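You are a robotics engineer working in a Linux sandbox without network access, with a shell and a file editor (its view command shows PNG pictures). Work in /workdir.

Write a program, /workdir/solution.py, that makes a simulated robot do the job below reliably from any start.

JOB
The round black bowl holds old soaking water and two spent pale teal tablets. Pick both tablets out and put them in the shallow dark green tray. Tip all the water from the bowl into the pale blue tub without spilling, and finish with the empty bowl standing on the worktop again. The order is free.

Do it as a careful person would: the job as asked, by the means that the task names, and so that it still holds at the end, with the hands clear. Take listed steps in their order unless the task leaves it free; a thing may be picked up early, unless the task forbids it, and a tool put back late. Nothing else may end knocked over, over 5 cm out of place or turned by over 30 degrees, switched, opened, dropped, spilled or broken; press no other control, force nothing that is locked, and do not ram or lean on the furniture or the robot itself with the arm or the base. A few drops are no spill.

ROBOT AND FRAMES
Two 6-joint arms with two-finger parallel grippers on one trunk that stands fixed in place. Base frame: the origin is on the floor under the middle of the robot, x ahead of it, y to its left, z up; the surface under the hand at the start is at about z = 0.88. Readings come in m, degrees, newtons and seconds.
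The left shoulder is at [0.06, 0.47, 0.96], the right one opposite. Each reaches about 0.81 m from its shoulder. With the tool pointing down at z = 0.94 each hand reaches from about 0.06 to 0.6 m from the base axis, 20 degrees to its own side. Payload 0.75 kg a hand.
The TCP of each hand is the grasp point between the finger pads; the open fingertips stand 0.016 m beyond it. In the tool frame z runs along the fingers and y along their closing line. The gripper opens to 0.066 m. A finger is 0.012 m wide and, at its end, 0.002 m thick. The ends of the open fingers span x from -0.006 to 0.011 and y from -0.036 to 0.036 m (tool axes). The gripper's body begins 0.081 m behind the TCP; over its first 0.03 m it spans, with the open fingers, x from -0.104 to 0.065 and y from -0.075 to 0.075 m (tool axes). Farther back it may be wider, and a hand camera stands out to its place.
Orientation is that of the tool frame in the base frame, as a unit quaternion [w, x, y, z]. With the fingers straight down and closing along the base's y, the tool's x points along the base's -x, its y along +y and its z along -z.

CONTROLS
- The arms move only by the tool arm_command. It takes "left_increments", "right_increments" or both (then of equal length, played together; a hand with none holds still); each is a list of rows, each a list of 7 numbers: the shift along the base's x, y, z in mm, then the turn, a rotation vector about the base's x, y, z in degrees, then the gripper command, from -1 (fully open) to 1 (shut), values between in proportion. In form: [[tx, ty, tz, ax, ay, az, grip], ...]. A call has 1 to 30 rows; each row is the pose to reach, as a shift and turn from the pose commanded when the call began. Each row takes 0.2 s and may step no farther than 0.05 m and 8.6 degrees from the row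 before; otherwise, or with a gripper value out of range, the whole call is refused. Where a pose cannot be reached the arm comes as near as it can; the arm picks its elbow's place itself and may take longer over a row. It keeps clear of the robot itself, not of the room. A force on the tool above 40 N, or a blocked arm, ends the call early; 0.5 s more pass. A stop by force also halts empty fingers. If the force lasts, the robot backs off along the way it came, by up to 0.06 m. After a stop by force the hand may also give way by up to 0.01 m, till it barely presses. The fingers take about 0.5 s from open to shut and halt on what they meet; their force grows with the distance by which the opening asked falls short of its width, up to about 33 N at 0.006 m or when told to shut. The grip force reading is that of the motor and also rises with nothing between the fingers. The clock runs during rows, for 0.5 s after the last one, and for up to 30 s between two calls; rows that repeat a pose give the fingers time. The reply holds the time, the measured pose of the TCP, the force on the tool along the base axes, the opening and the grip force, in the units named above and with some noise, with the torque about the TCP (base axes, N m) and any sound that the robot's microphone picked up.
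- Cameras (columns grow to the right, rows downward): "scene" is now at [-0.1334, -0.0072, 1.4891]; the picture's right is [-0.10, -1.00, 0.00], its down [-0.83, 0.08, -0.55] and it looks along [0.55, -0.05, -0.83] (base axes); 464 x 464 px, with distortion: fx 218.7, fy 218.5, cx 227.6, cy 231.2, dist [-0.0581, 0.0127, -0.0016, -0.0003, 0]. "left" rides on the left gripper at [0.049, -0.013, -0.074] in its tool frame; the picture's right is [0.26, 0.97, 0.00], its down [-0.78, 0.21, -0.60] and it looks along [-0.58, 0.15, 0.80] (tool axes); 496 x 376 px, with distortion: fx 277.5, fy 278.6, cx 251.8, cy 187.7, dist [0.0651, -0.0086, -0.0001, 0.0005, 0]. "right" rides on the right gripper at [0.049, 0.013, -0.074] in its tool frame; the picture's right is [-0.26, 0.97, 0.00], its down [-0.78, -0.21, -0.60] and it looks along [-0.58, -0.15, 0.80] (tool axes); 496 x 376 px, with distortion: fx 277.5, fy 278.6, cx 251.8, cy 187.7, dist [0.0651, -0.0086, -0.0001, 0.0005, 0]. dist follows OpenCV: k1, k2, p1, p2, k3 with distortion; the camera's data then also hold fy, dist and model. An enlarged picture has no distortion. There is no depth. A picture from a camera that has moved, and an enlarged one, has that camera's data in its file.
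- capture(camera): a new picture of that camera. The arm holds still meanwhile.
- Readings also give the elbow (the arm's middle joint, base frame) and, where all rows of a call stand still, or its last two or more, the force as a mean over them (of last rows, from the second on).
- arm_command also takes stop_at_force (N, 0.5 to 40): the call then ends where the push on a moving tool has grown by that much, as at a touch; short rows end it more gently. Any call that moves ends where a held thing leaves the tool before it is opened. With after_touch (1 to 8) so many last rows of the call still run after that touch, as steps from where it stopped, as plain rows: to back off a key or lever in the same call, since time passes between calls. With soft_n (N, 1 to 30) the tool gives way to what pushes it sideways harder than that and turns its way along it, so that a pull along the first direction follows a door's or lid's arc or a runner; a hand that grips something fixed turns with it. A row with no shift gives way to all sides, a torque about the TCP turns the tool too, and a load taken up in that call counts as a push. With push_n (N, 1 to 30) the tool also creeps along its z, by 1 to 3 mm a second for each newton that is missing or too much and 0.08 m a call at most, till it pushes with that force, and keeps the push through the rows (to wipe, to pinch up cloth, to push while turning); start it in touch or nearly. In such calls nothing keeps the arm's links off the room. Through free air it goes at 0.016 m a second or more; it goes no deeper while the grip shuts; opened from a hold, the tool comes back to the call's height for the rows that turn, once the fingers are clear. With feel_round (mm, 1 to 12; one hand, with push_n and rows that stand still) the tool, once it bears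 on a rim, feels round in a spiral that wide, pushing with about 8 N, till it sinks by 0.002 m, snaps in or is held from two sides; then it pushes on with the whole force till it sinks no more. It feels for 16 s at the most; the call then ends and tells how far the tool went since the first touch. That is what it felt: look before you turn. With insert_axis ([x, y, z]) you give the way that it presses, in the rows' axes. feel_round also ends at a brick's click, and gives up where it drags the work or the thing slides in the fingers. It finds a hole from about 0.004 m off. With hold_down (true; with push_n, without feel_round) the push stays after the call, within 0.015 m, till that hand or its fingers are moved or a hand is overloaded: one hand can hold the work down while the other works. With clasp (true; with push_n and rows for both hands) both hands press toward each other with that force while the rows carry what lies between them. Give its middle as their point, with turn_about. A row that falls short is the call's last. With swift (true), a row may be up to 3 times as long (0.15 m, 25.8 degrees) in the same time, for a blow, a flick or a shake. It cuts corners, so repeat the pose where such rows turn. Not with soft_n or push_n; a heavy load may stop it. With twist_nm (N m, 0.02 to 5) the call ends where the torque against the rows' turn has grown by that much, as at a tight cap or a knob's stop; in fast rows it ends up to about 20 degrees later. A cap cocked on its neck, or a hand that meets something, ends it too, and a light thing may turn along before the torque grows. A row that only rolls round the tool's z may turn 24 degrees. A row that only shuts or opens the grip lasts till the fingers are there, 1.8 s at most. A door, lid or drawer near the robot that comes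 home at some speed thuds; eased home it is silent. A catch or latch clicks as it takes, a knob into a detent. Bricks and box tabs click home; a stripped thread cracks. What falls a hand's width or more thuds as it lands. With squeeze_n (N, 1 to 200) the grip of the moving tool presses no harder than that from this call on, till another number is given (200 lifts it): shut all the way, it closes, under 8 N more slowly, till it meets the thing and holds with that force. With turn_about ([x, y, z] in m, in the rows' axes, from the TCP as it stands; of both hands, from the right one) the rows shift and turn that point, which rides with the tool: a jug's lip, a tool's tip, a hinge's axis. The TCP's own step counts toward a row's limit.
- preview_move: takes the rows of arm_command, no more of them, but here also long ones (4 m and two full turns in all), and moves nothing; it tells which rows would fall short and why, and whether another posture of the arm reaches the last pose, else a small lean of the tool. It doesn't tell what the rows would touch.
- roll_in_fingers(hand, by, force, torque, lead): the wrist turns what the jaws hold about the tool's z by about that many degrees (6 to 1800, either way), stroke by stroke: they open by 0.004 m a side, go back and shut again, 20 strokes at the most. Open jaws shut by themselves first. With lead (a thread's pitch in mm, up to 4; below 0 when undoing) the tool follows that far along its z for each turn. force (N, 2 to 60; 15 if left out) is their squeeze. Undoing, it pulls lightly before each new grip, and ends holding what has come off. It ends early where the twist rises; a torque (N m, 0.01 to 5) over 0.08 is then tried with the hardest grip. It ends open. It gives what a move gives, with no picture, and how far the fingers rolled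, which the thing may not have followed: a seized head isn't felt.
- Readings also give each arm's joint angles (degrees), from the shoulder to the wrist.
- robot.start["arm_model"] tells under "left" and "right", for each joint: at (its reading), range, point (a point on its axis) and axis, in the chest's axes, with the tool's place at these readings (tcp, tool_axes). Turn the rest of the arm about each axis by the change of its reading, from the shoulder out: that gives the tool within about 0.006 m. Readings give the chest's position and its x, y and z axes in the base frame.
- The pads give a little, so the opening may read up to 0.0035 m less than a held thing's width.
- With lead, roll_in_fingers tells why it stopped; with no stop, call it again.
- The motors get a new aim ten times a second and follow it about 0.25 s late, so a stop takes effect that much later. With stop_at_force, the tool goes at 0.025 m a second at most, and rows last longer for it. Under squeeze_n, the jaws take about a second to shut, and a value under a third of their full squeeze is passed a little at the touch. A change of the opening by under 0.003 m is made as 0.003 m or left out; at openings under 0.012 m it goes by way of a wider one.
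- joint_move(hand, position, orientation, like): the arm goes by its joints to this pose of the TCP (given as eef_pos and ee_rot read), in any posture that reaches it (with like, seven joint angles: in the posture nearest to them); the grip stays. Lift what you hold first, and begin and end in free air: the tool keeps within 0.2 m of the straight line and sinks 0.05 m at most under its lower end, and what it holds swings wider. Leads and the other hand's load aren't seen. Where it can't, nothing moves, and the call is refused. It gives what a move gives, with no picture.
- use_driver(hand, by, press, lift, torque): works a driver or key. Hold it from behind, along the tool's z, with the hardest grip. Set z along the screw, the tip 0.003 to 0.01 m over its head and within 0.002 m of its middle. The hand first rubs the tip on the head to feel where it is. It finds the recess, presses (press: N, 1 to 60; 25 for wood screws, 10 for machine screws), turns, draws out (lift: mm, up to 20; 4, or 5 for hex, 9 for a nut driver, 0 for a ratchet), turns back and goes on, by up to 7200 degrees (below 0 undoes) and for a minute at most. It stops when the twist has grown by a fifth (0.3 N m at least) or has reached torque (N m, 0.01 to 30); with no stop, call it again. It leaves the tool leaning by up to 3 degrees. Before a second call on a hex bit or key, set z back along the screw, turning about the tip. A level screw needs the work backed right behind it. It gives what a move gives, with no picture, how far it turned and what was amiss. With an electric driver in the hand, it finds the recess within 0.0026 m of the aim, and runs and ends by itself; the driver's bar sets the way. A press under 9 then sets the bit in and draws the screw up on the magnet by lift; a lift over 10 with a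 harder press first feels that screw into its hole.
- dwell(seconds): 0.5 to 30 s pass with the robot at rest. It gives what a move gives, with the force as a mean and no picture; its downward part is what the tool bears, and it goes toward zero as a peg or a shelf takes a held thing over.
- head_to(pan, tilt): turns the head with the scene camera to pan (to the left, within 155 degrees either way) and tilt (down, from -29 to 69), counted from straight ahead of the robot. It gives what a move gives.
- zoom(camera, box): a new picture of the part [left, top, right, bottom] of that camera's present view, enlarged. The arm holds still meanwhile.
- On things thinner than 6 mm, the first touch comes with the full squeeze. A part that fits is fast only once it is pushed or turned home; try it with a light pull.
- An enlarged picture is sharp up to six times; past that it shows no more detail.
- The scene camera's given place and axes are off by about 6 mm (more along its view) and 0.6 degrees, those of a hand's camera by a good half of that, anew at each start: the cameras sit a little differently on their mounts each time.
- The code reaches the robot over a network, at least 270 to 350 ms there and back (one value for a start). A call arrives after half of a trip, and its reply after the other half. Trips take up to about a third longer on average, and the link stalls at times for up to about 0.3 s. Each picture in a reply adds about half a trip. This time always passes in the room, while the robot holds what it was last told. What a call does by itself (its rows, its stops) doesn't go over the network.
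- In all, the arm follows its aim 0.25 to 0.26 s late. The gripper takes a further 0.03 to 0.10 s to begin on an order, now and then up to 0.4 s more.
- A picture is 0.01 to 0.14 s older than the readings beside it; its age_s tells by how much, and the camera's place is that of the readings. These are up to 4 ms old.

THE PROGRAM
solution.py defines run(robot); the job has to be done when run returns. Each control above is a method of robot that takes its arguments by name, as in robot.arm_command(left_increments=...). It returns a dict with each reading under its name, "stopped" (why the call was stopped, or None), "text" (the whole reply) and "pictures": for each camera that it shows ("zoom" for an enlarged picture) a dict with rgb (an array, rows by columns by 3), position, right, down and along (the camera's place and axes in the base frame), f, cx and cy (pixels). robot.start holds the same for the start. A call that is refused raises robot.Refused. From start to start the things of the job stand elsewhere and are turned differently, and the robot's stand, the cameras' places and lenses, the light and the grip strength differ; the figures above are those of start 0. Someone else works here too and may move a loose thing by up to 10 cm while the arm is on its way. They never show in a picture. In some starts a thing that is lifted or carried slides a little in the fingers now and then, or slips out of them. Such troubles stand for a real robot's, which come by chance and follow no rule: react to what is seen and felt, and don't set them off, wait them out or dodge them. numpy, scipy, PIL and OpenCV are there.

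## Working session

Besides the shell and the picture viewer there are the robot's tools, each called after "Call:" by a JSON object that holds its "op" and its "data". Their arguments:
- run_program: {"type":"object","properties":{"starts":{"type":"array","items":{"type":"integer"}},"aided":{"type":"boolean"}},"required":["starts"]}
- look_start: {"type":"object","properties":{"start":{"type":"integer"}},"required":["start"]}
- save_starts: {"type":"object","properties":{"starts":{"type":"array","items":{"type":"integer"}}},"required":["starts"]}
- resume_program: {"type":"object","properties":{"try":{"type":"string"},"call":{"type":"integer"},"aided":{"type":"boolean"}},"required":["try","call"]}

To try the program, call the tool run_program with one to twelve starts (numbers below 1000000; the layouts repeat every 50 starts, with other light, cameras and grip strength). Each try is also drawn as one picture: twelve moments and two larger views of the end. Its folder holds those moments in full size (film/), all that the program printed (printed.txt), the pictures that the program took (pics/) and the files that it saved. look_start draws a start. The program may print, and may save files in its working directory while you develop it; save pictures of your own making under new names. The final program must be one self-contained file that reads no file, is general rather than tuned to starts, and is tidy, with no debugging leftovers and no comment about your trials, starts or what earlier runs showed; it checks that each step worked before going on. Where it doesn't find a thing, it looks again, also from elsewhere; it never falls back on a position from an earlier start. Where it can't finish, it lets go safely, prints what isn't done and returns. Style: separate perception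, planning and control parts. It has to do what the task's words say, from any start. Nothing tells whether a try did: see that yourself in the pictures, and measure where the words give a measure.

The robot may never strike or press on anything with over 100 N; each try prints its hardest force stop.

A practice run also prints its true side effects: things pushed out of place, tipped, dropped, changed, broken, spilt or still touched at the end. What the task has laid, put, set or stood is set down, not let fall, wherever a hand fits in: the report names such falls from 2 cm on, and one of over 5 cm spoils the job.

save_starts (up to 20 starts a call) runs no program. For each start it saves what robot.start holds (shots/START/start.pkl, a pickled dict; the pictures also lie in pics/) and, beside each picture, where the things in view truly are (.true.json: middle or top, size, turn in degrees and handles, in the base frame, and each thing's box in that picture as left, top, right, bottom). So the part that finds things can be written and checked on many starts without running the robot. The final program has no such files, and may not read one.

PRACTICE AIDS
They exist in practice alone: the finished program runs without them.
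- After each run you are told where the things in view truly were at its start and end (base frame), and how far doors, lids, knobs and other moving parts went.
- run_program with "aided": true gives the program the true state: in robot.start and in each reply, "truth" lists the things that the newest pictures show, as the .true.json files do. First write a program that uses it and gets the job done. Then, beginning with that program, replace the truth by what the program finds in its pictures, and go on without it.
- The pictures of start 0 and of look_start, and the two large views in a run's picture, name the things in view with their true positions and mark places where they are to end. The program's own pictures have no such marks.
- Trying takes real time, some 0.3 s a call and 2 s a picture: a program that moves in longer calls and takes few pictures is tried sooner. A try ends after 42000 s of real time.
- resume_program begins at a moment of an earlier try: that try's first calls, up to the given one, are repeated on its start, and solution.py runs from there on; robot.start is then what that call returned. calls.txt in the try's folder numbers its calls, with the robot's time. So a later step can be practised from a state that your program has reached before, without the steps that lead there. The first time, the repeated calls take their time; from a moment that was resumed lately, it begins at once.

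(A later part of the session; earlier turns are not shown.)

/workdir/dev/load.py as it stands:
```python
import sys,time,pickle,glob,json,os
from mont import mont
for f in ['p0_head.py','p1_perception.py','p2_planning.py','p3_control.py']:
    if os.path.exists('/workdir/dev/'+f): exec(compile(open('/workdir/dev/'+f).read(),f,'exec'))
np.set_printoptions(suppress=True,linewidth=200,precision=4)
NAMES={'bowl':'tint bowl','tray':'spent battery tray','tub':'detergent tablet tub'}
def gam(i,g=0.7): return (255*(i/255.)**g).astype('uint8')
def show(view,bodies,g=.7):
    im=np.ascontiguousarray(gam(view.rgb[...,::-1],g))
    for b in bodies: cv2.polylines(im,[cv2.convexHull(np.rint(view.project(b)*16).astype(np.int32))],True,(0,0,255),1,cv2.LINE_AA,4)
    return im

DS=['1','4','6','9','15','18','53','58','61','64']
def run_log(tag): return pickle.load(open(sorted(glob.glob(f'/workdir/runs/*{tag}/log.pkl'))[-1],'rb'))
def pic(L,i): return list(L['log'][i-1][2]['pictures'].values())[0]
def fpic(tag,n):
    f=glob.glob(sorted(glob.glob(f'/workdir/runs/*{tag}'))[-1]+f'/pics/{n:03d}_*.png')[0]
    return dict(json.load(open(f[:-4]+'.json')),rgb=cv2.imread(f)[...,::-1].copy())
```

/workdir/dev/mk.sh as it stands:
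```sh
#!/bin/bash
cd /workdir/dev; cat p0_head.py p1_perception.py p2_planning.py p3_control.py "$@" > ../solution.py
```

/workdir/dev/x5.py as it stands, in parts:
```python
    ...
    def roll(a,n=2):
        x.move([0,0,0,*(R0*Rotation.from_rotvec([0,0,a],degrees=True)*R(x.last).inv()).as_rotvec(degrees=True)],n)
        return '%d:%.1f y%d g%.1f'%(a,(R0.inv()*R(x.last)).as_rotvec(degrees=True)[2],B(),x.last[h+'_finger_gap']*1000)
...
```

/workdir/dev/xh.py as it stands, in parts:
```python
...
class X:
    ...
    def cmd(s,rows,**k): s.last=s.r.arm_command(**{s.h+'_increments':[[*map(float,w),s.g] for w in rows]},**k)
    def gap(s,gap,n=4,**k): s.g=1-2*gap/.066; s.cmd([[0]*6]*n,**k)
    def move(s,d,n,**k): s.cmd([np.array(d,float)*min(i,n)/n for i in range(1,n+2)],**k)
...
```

View /workdir/dev/v.png

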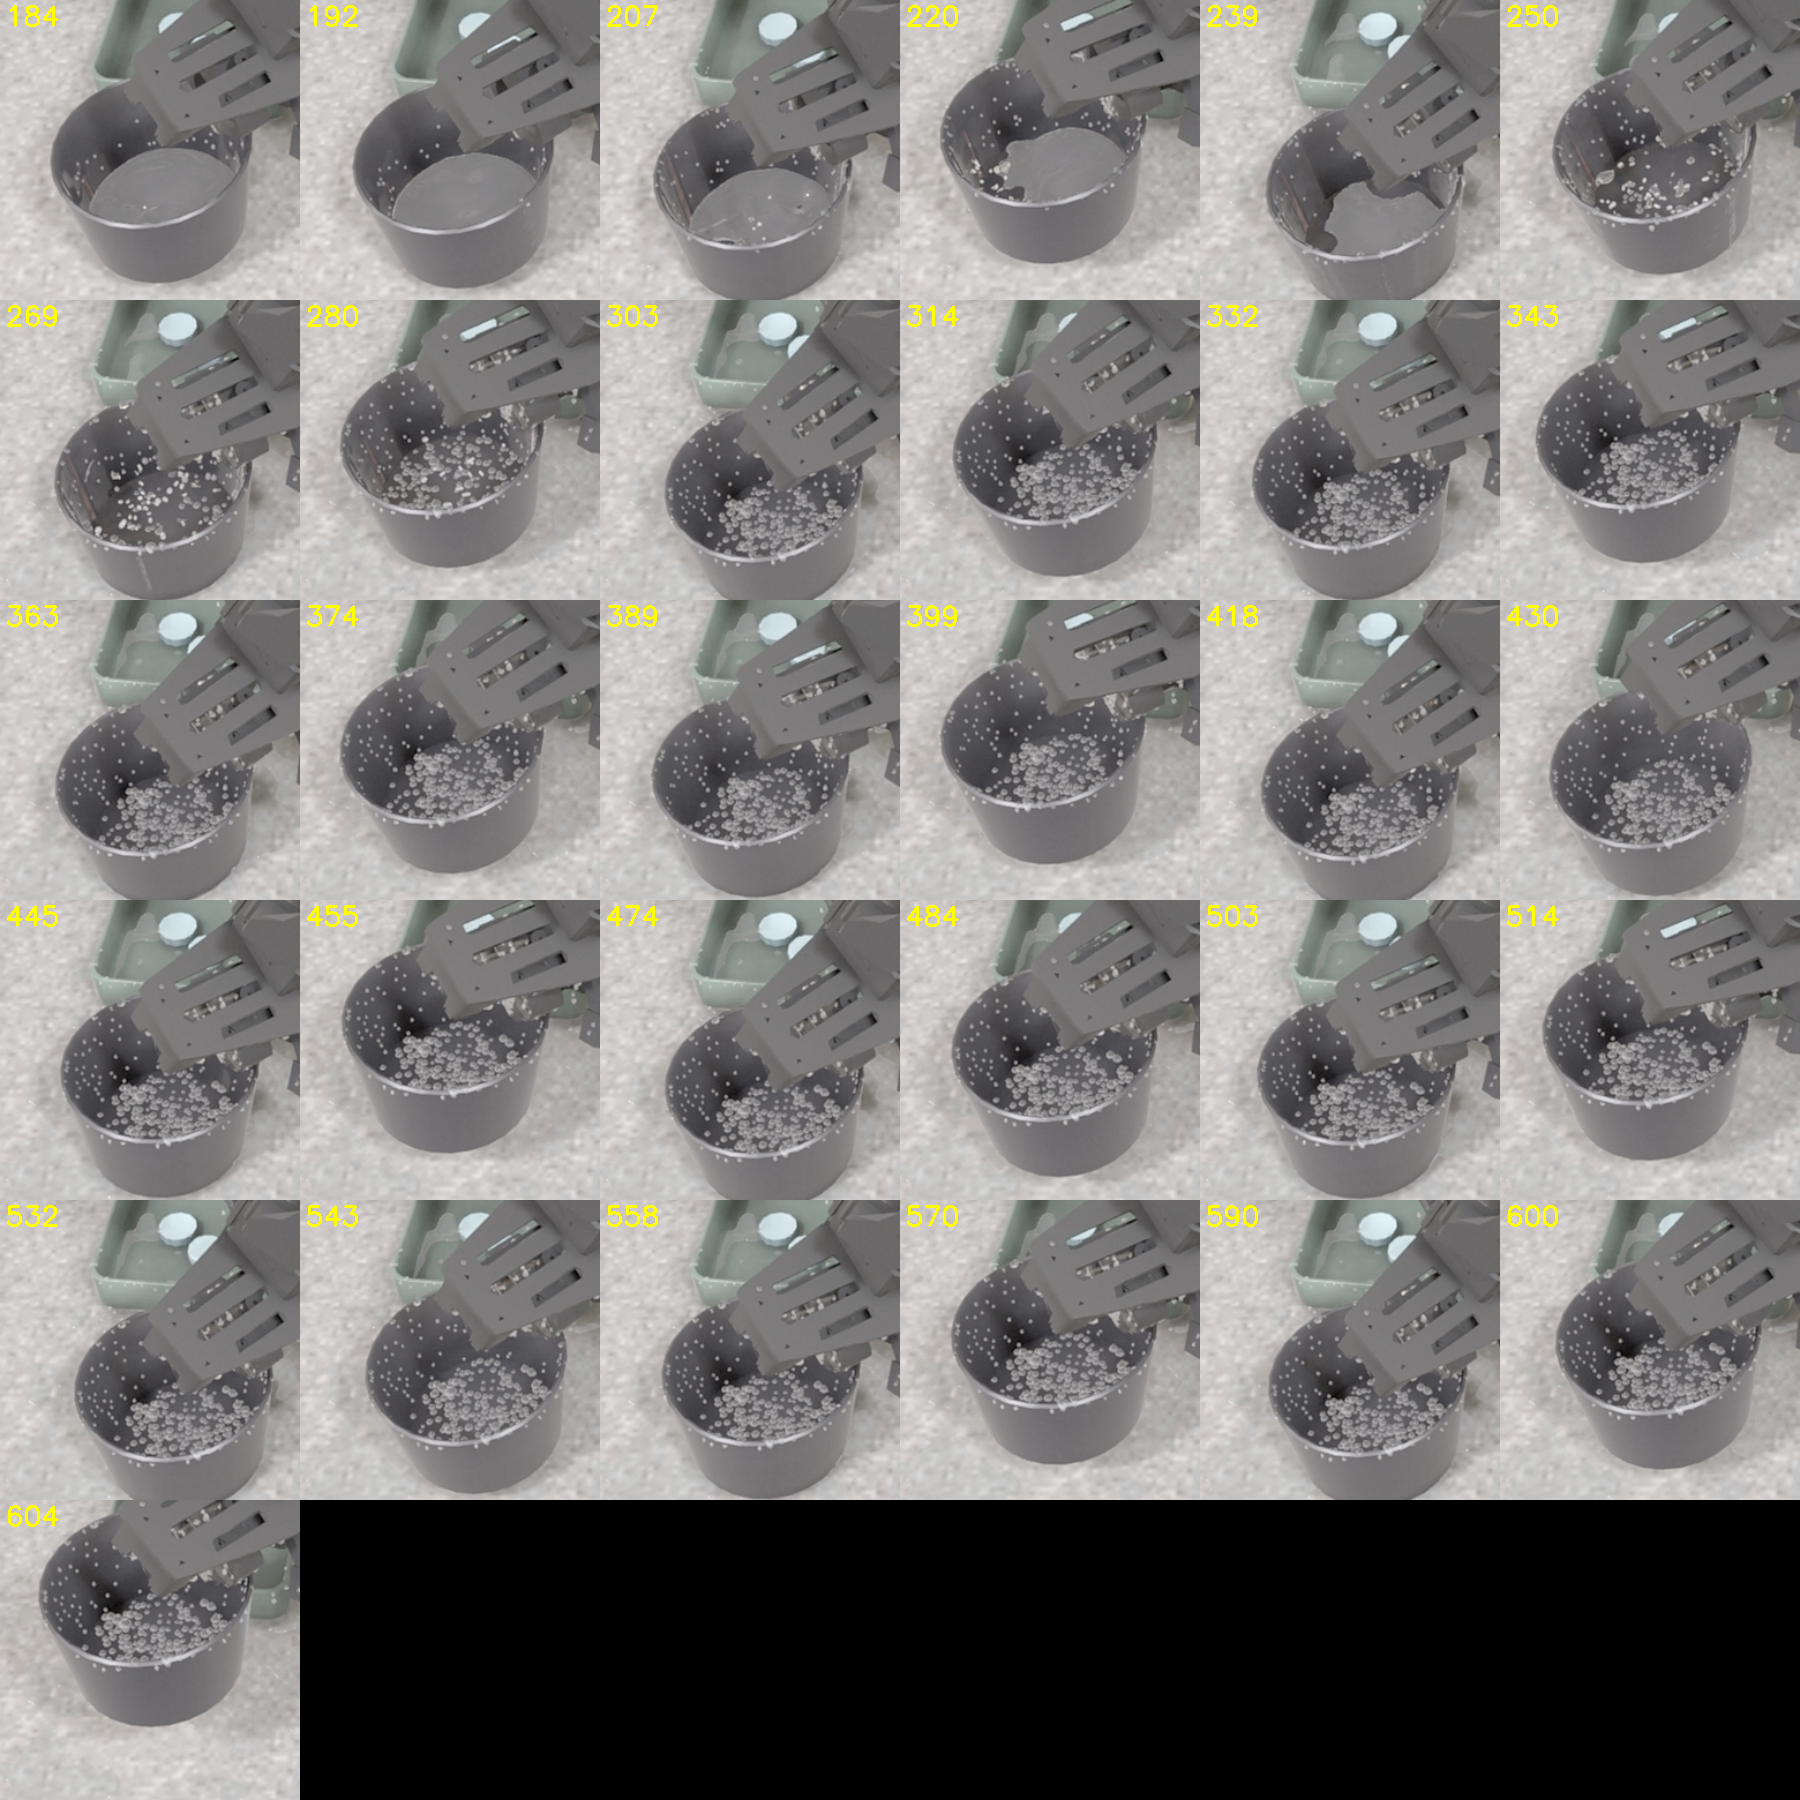

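```bash
cd /workdir/dev
cat > xt.py <<'E'
def texture(p,c):
    u,v=np.meshgrid(np.linspace(.008,.03,20),np.linspace(-.018,.02,34)); P=np.stack([c[0]+u,c[1]+v,0*u+c[2]-.021],-1)-p['position']
    d=P@p['along']; im=p['rgb'].astype('float32').mean(-1); hp=cv2.GaussianBlur(im,(0,0),1.5)-cv2.GaussianBlur(im,(0,0),3)
    m=[(p['f']*(P@p[a])/d+p[o]).astype('float32') for a,o in (('right','cx'),('down','cy'))]
    return round(float(np.percentile(np.abs(cv2.remap(hp,*m,cv2.INTER_LINEAR)),70)),2),int(np.median(cv2.remap(im,*m,cv2.INTER_LINEAR)))
E
python - <<'E'
from load import *
exec(open('xt.py').read())
for tag,ns,z in (('069_start46',(183,186,189,193,215),.934),('070_start46',(185,188,191,198,217),.934),('072_start46',(184,192),.93)):
    print(tag,[texture({k:(np.array(v) if isinstance(v,list) else v) for k,v in fpic(tag,n).items()},[.312,.121,z]) for n in ns])
E
cat > x11.py <<'E'
BOX=[150,200,228,278]
def run(robot):
    x=X(robot); x.g=1.0; rng=np.random.default_rng(1); h='right'
    R=lambda r:Rotation.from_quat(np.roll(r[h+'_ee_rot'],-1)); P=lambda:np.array(x.last[h+'_eef_pos']); p0,R0=P()-[0,0,.022],R(x.last)
    B=lambda:[t for t in x.last['truth'] if 'bowl' in t['name']][0]
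    row=lambda p,Rg:[*(p-P())*1000,*(Rg*R(x.last).inv()).as_rotvec(degrees=True)]
    tex=lambda:texture(robot.zoom(camera='scene',box=BOX)['pictures']['zoom'],B()['centre'])
    def settle():
        out=[]
        for _ in range(3): z=P()[2]; x.cmd([[0,0,.5*i,0,0,0] for i in range(1,31)]); out.append((round((P()[2]-z)*1000),*tex()))
        return out
    print(settle()); Rg=R0
    for i in range(12):
        for _ in range(30):
            e=B()['centre'][2]-.910-.0008*B()['tilt']
            if e<.0012: break
            x.move(row(np.r_[p0[:2],P()[2]-np.clip(.4*e,.003,.02)],Rg),1+(e>.03))
        for g in (.0064,.0097,.013): x.gap(g)
        Rg=R0*Rotation.from_rotvec([0,0,rng.uniform(3,6)*(-1)**i],degrees=True); x.move(row(p0,Rg),3)
        before=tex()
        for g in (.0097,.0064,.0031,0): x.gap(g)
        if x.last[h+'_finger_force']<12: x.gap(.0097); x.gap(0); print('stuck',end=' ')
        a=tex(); Rg=R(x.last); x.move([0,0,35,0,0,0],5); s=settle()
        print(before[0],a[0],s,flush=True)
        if s[-1][2]<50: break
E
cat xh.py xt.py x11.py > ../solution.py
```

```text
069_start46 [(4.38, 74), (4.55, 74), (4.5, 74), (4.36, 74), (1.14, 35)]
070_start46 [(4.09, 74), (4.02, 74), (3.52, 74), (3.69, 75), (3.72, 75)]
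072_start46 [(3.68, 75), (3.16, 73)]
```

```bash
cd /workdir/dev; sed -i 's/np.linspace(.008,.03,20)/np.linspace(-.004,.016,20)/' xt.py; python - <<'E'
from load import *
exec(open('xt.py').read())
for tag,ns,z in (('069_start46',(183,186,189,193,215),.934),('070_start46',(185,188,191,198,217),.934),('072_start46',(184,192),.93)):
    print(tag,[texture({k:(np.array(v) if isinstance(v,list) else v) for k,v in fpic(tag,n).items()},[.312,.121,z]) for n in ns])
E
cat xh.py xt.py x11.py > ../solution.py
```

```text
069_start46 [(0.59, 78), (0.44, 78), (0.48, 78), (0.47, 78), (0.39, 41)]
070_start46 [(0.31, 77), (0.22, 77), (0.22, 77), (0.21, 77), (0.22, 77)]
072_start46 [(0.49, 79), (0.52, 78)]
```

Call:
{"op": "resume_program", "data": {"try": "067_start46", "call": 151, "aided": true}}

```text
start 46: the program ran to its end; ended at 363 s after 65 calls; force stops 0; side effects: spilled 16 ml or g; tint bowl is still touched; something was spilt; cleaning tablet was let fall 4 cm into its place; picture: runs/073_start46/film.png
truly, at the start (base frame, m): cleaning tablet middle [0.329, 0.124, 0.888], turned 12.0 degrees; spent battery tray middle [0.453, 0.114, 0.895], turned -6.0 degrees; cleaning tablet middle [0.297, 0.118, 0.888], turned 12.0 degrees; tint bowl middle [0.313, 0.121, 0.91], turned 12.0 degrees; detergent tablet tub middle [0.377, -0.062, 0.897], turned -49.0 degrees; brush cup middle [0.398, -0.53, 0.928], turned 0.0 degrees; powder brush middle [0.37, -0.65, 0.888], turned 0.0 degrees; powder brush middle [0.37, -0.685, 0.888], turned 0.0 degrees; comb middle [0.533, -0.45, 0.883], turned -90.0 degrees; press-on nail holder middle [0.528, 0.28, 0.894], turned -90.0 degrees; press-on nail holder middle [0.583, 0.28, 0.894], turned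 -90.0 degrees; hair dryer middle [0.66, -0.632, 0.922], turned -90.0 degrees
truly, at the end (base frame, m): cleaning tablet middle [0.466, 0.134, 0.887], turned 57.0 degrees; spent battery tray middle [0.453, 0.114, 0.895], turned -6.0 degrees; cleaning tablet middle [0.447, 0.114, 0.887], turned 12.0 degrees; tint bowl middle [0.31, 0.116, 0.984], turned 15.0 degrees; detergent tablet tub middle [0.377, -0.062, 0.897], turned -49.0 degrees; press-on nail holder middle [0.528, 0.28, 0.894], turned -90.0 degrees; nail lamp start button middle [0.543, 0.415, 0.968], slid to -0.0 (shut 0.0, open 0.003); press-on nail holder middle [0.583, 0.28, 0.894], turned -90.0 degrees; powder compact lid middle [0.653, 0.03, 0.895], turned to -0.0 degrees (shut 0.0, open 125.0); powder compact middle [0.653, 0.03, 0.885], turned -82.0 degrees; heated hair brush middle [0.548, -0.18, 0.901], turned -90.0 degrees; nail lamp middle [0.573, 0.46, 0.922], turned -90.0 degrees; nail polish cap middle [0.546, 0.615, 0.936], turned -63.0 degrees; nail polish bottle middle [0.546, 0.615, 0.905], turned -63.0 degrees; nail polish cap middle [0.558, 0.66, 0.936], turned -72.0 degrees; nail polish cap middle [0.546, 0.705, 0.936], turned -81.0 degrees
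truly, parts that move: nail lamp start button slides from 0 (shut) to 3 (open) mm: -0 at the start, -0 to -0 on the way, -0 at the end; powder compact lid turns from 0 (shut) to 125 (open) degrees: -0 at the start, -0 to -0 on the way, -0 at the end
[(16, 0.22, 78), (16, 0.26, 78), (21, 0.27, 78)]
0.21 0.52 [(16, 0.7, 78), (17, 0.59, 78), (17, 0.74, 79)]
stuck 1.68 8.32 [(13, 5.8, 42), (17, 7.77, 48), (21, 6.56, 44)]
```

```bash
cd /workdir/dev; ./mk.sh; cmp ../solution.py bak65/solution.py && echo "identical to the file of runs 065-067"; cd /tmp && python -B -c "
import importlib.util as u
s=u.spec_from_file_location('solution','/workdir/solution.py'); m=u.module_from_spec(s); s.loader.exec_module(m); print(m.run)"; grep -nE "open\(|truth|pickle|imwrite|print\(" /workdir/solution.py; tail -3 /workdir/solution.py
```

```text
identical to the file of runs 065-067
<function run at 0x7f2402b319e0>
1204:                print("Setback:", trouble)
1209:            print("Could not clear the hands:", trouble)
1210:        print("Not done: " + "; ".join(self.left_to_do) if self.left_to_do else "Done.")

def run(robot):
    Job(robot).do()
```

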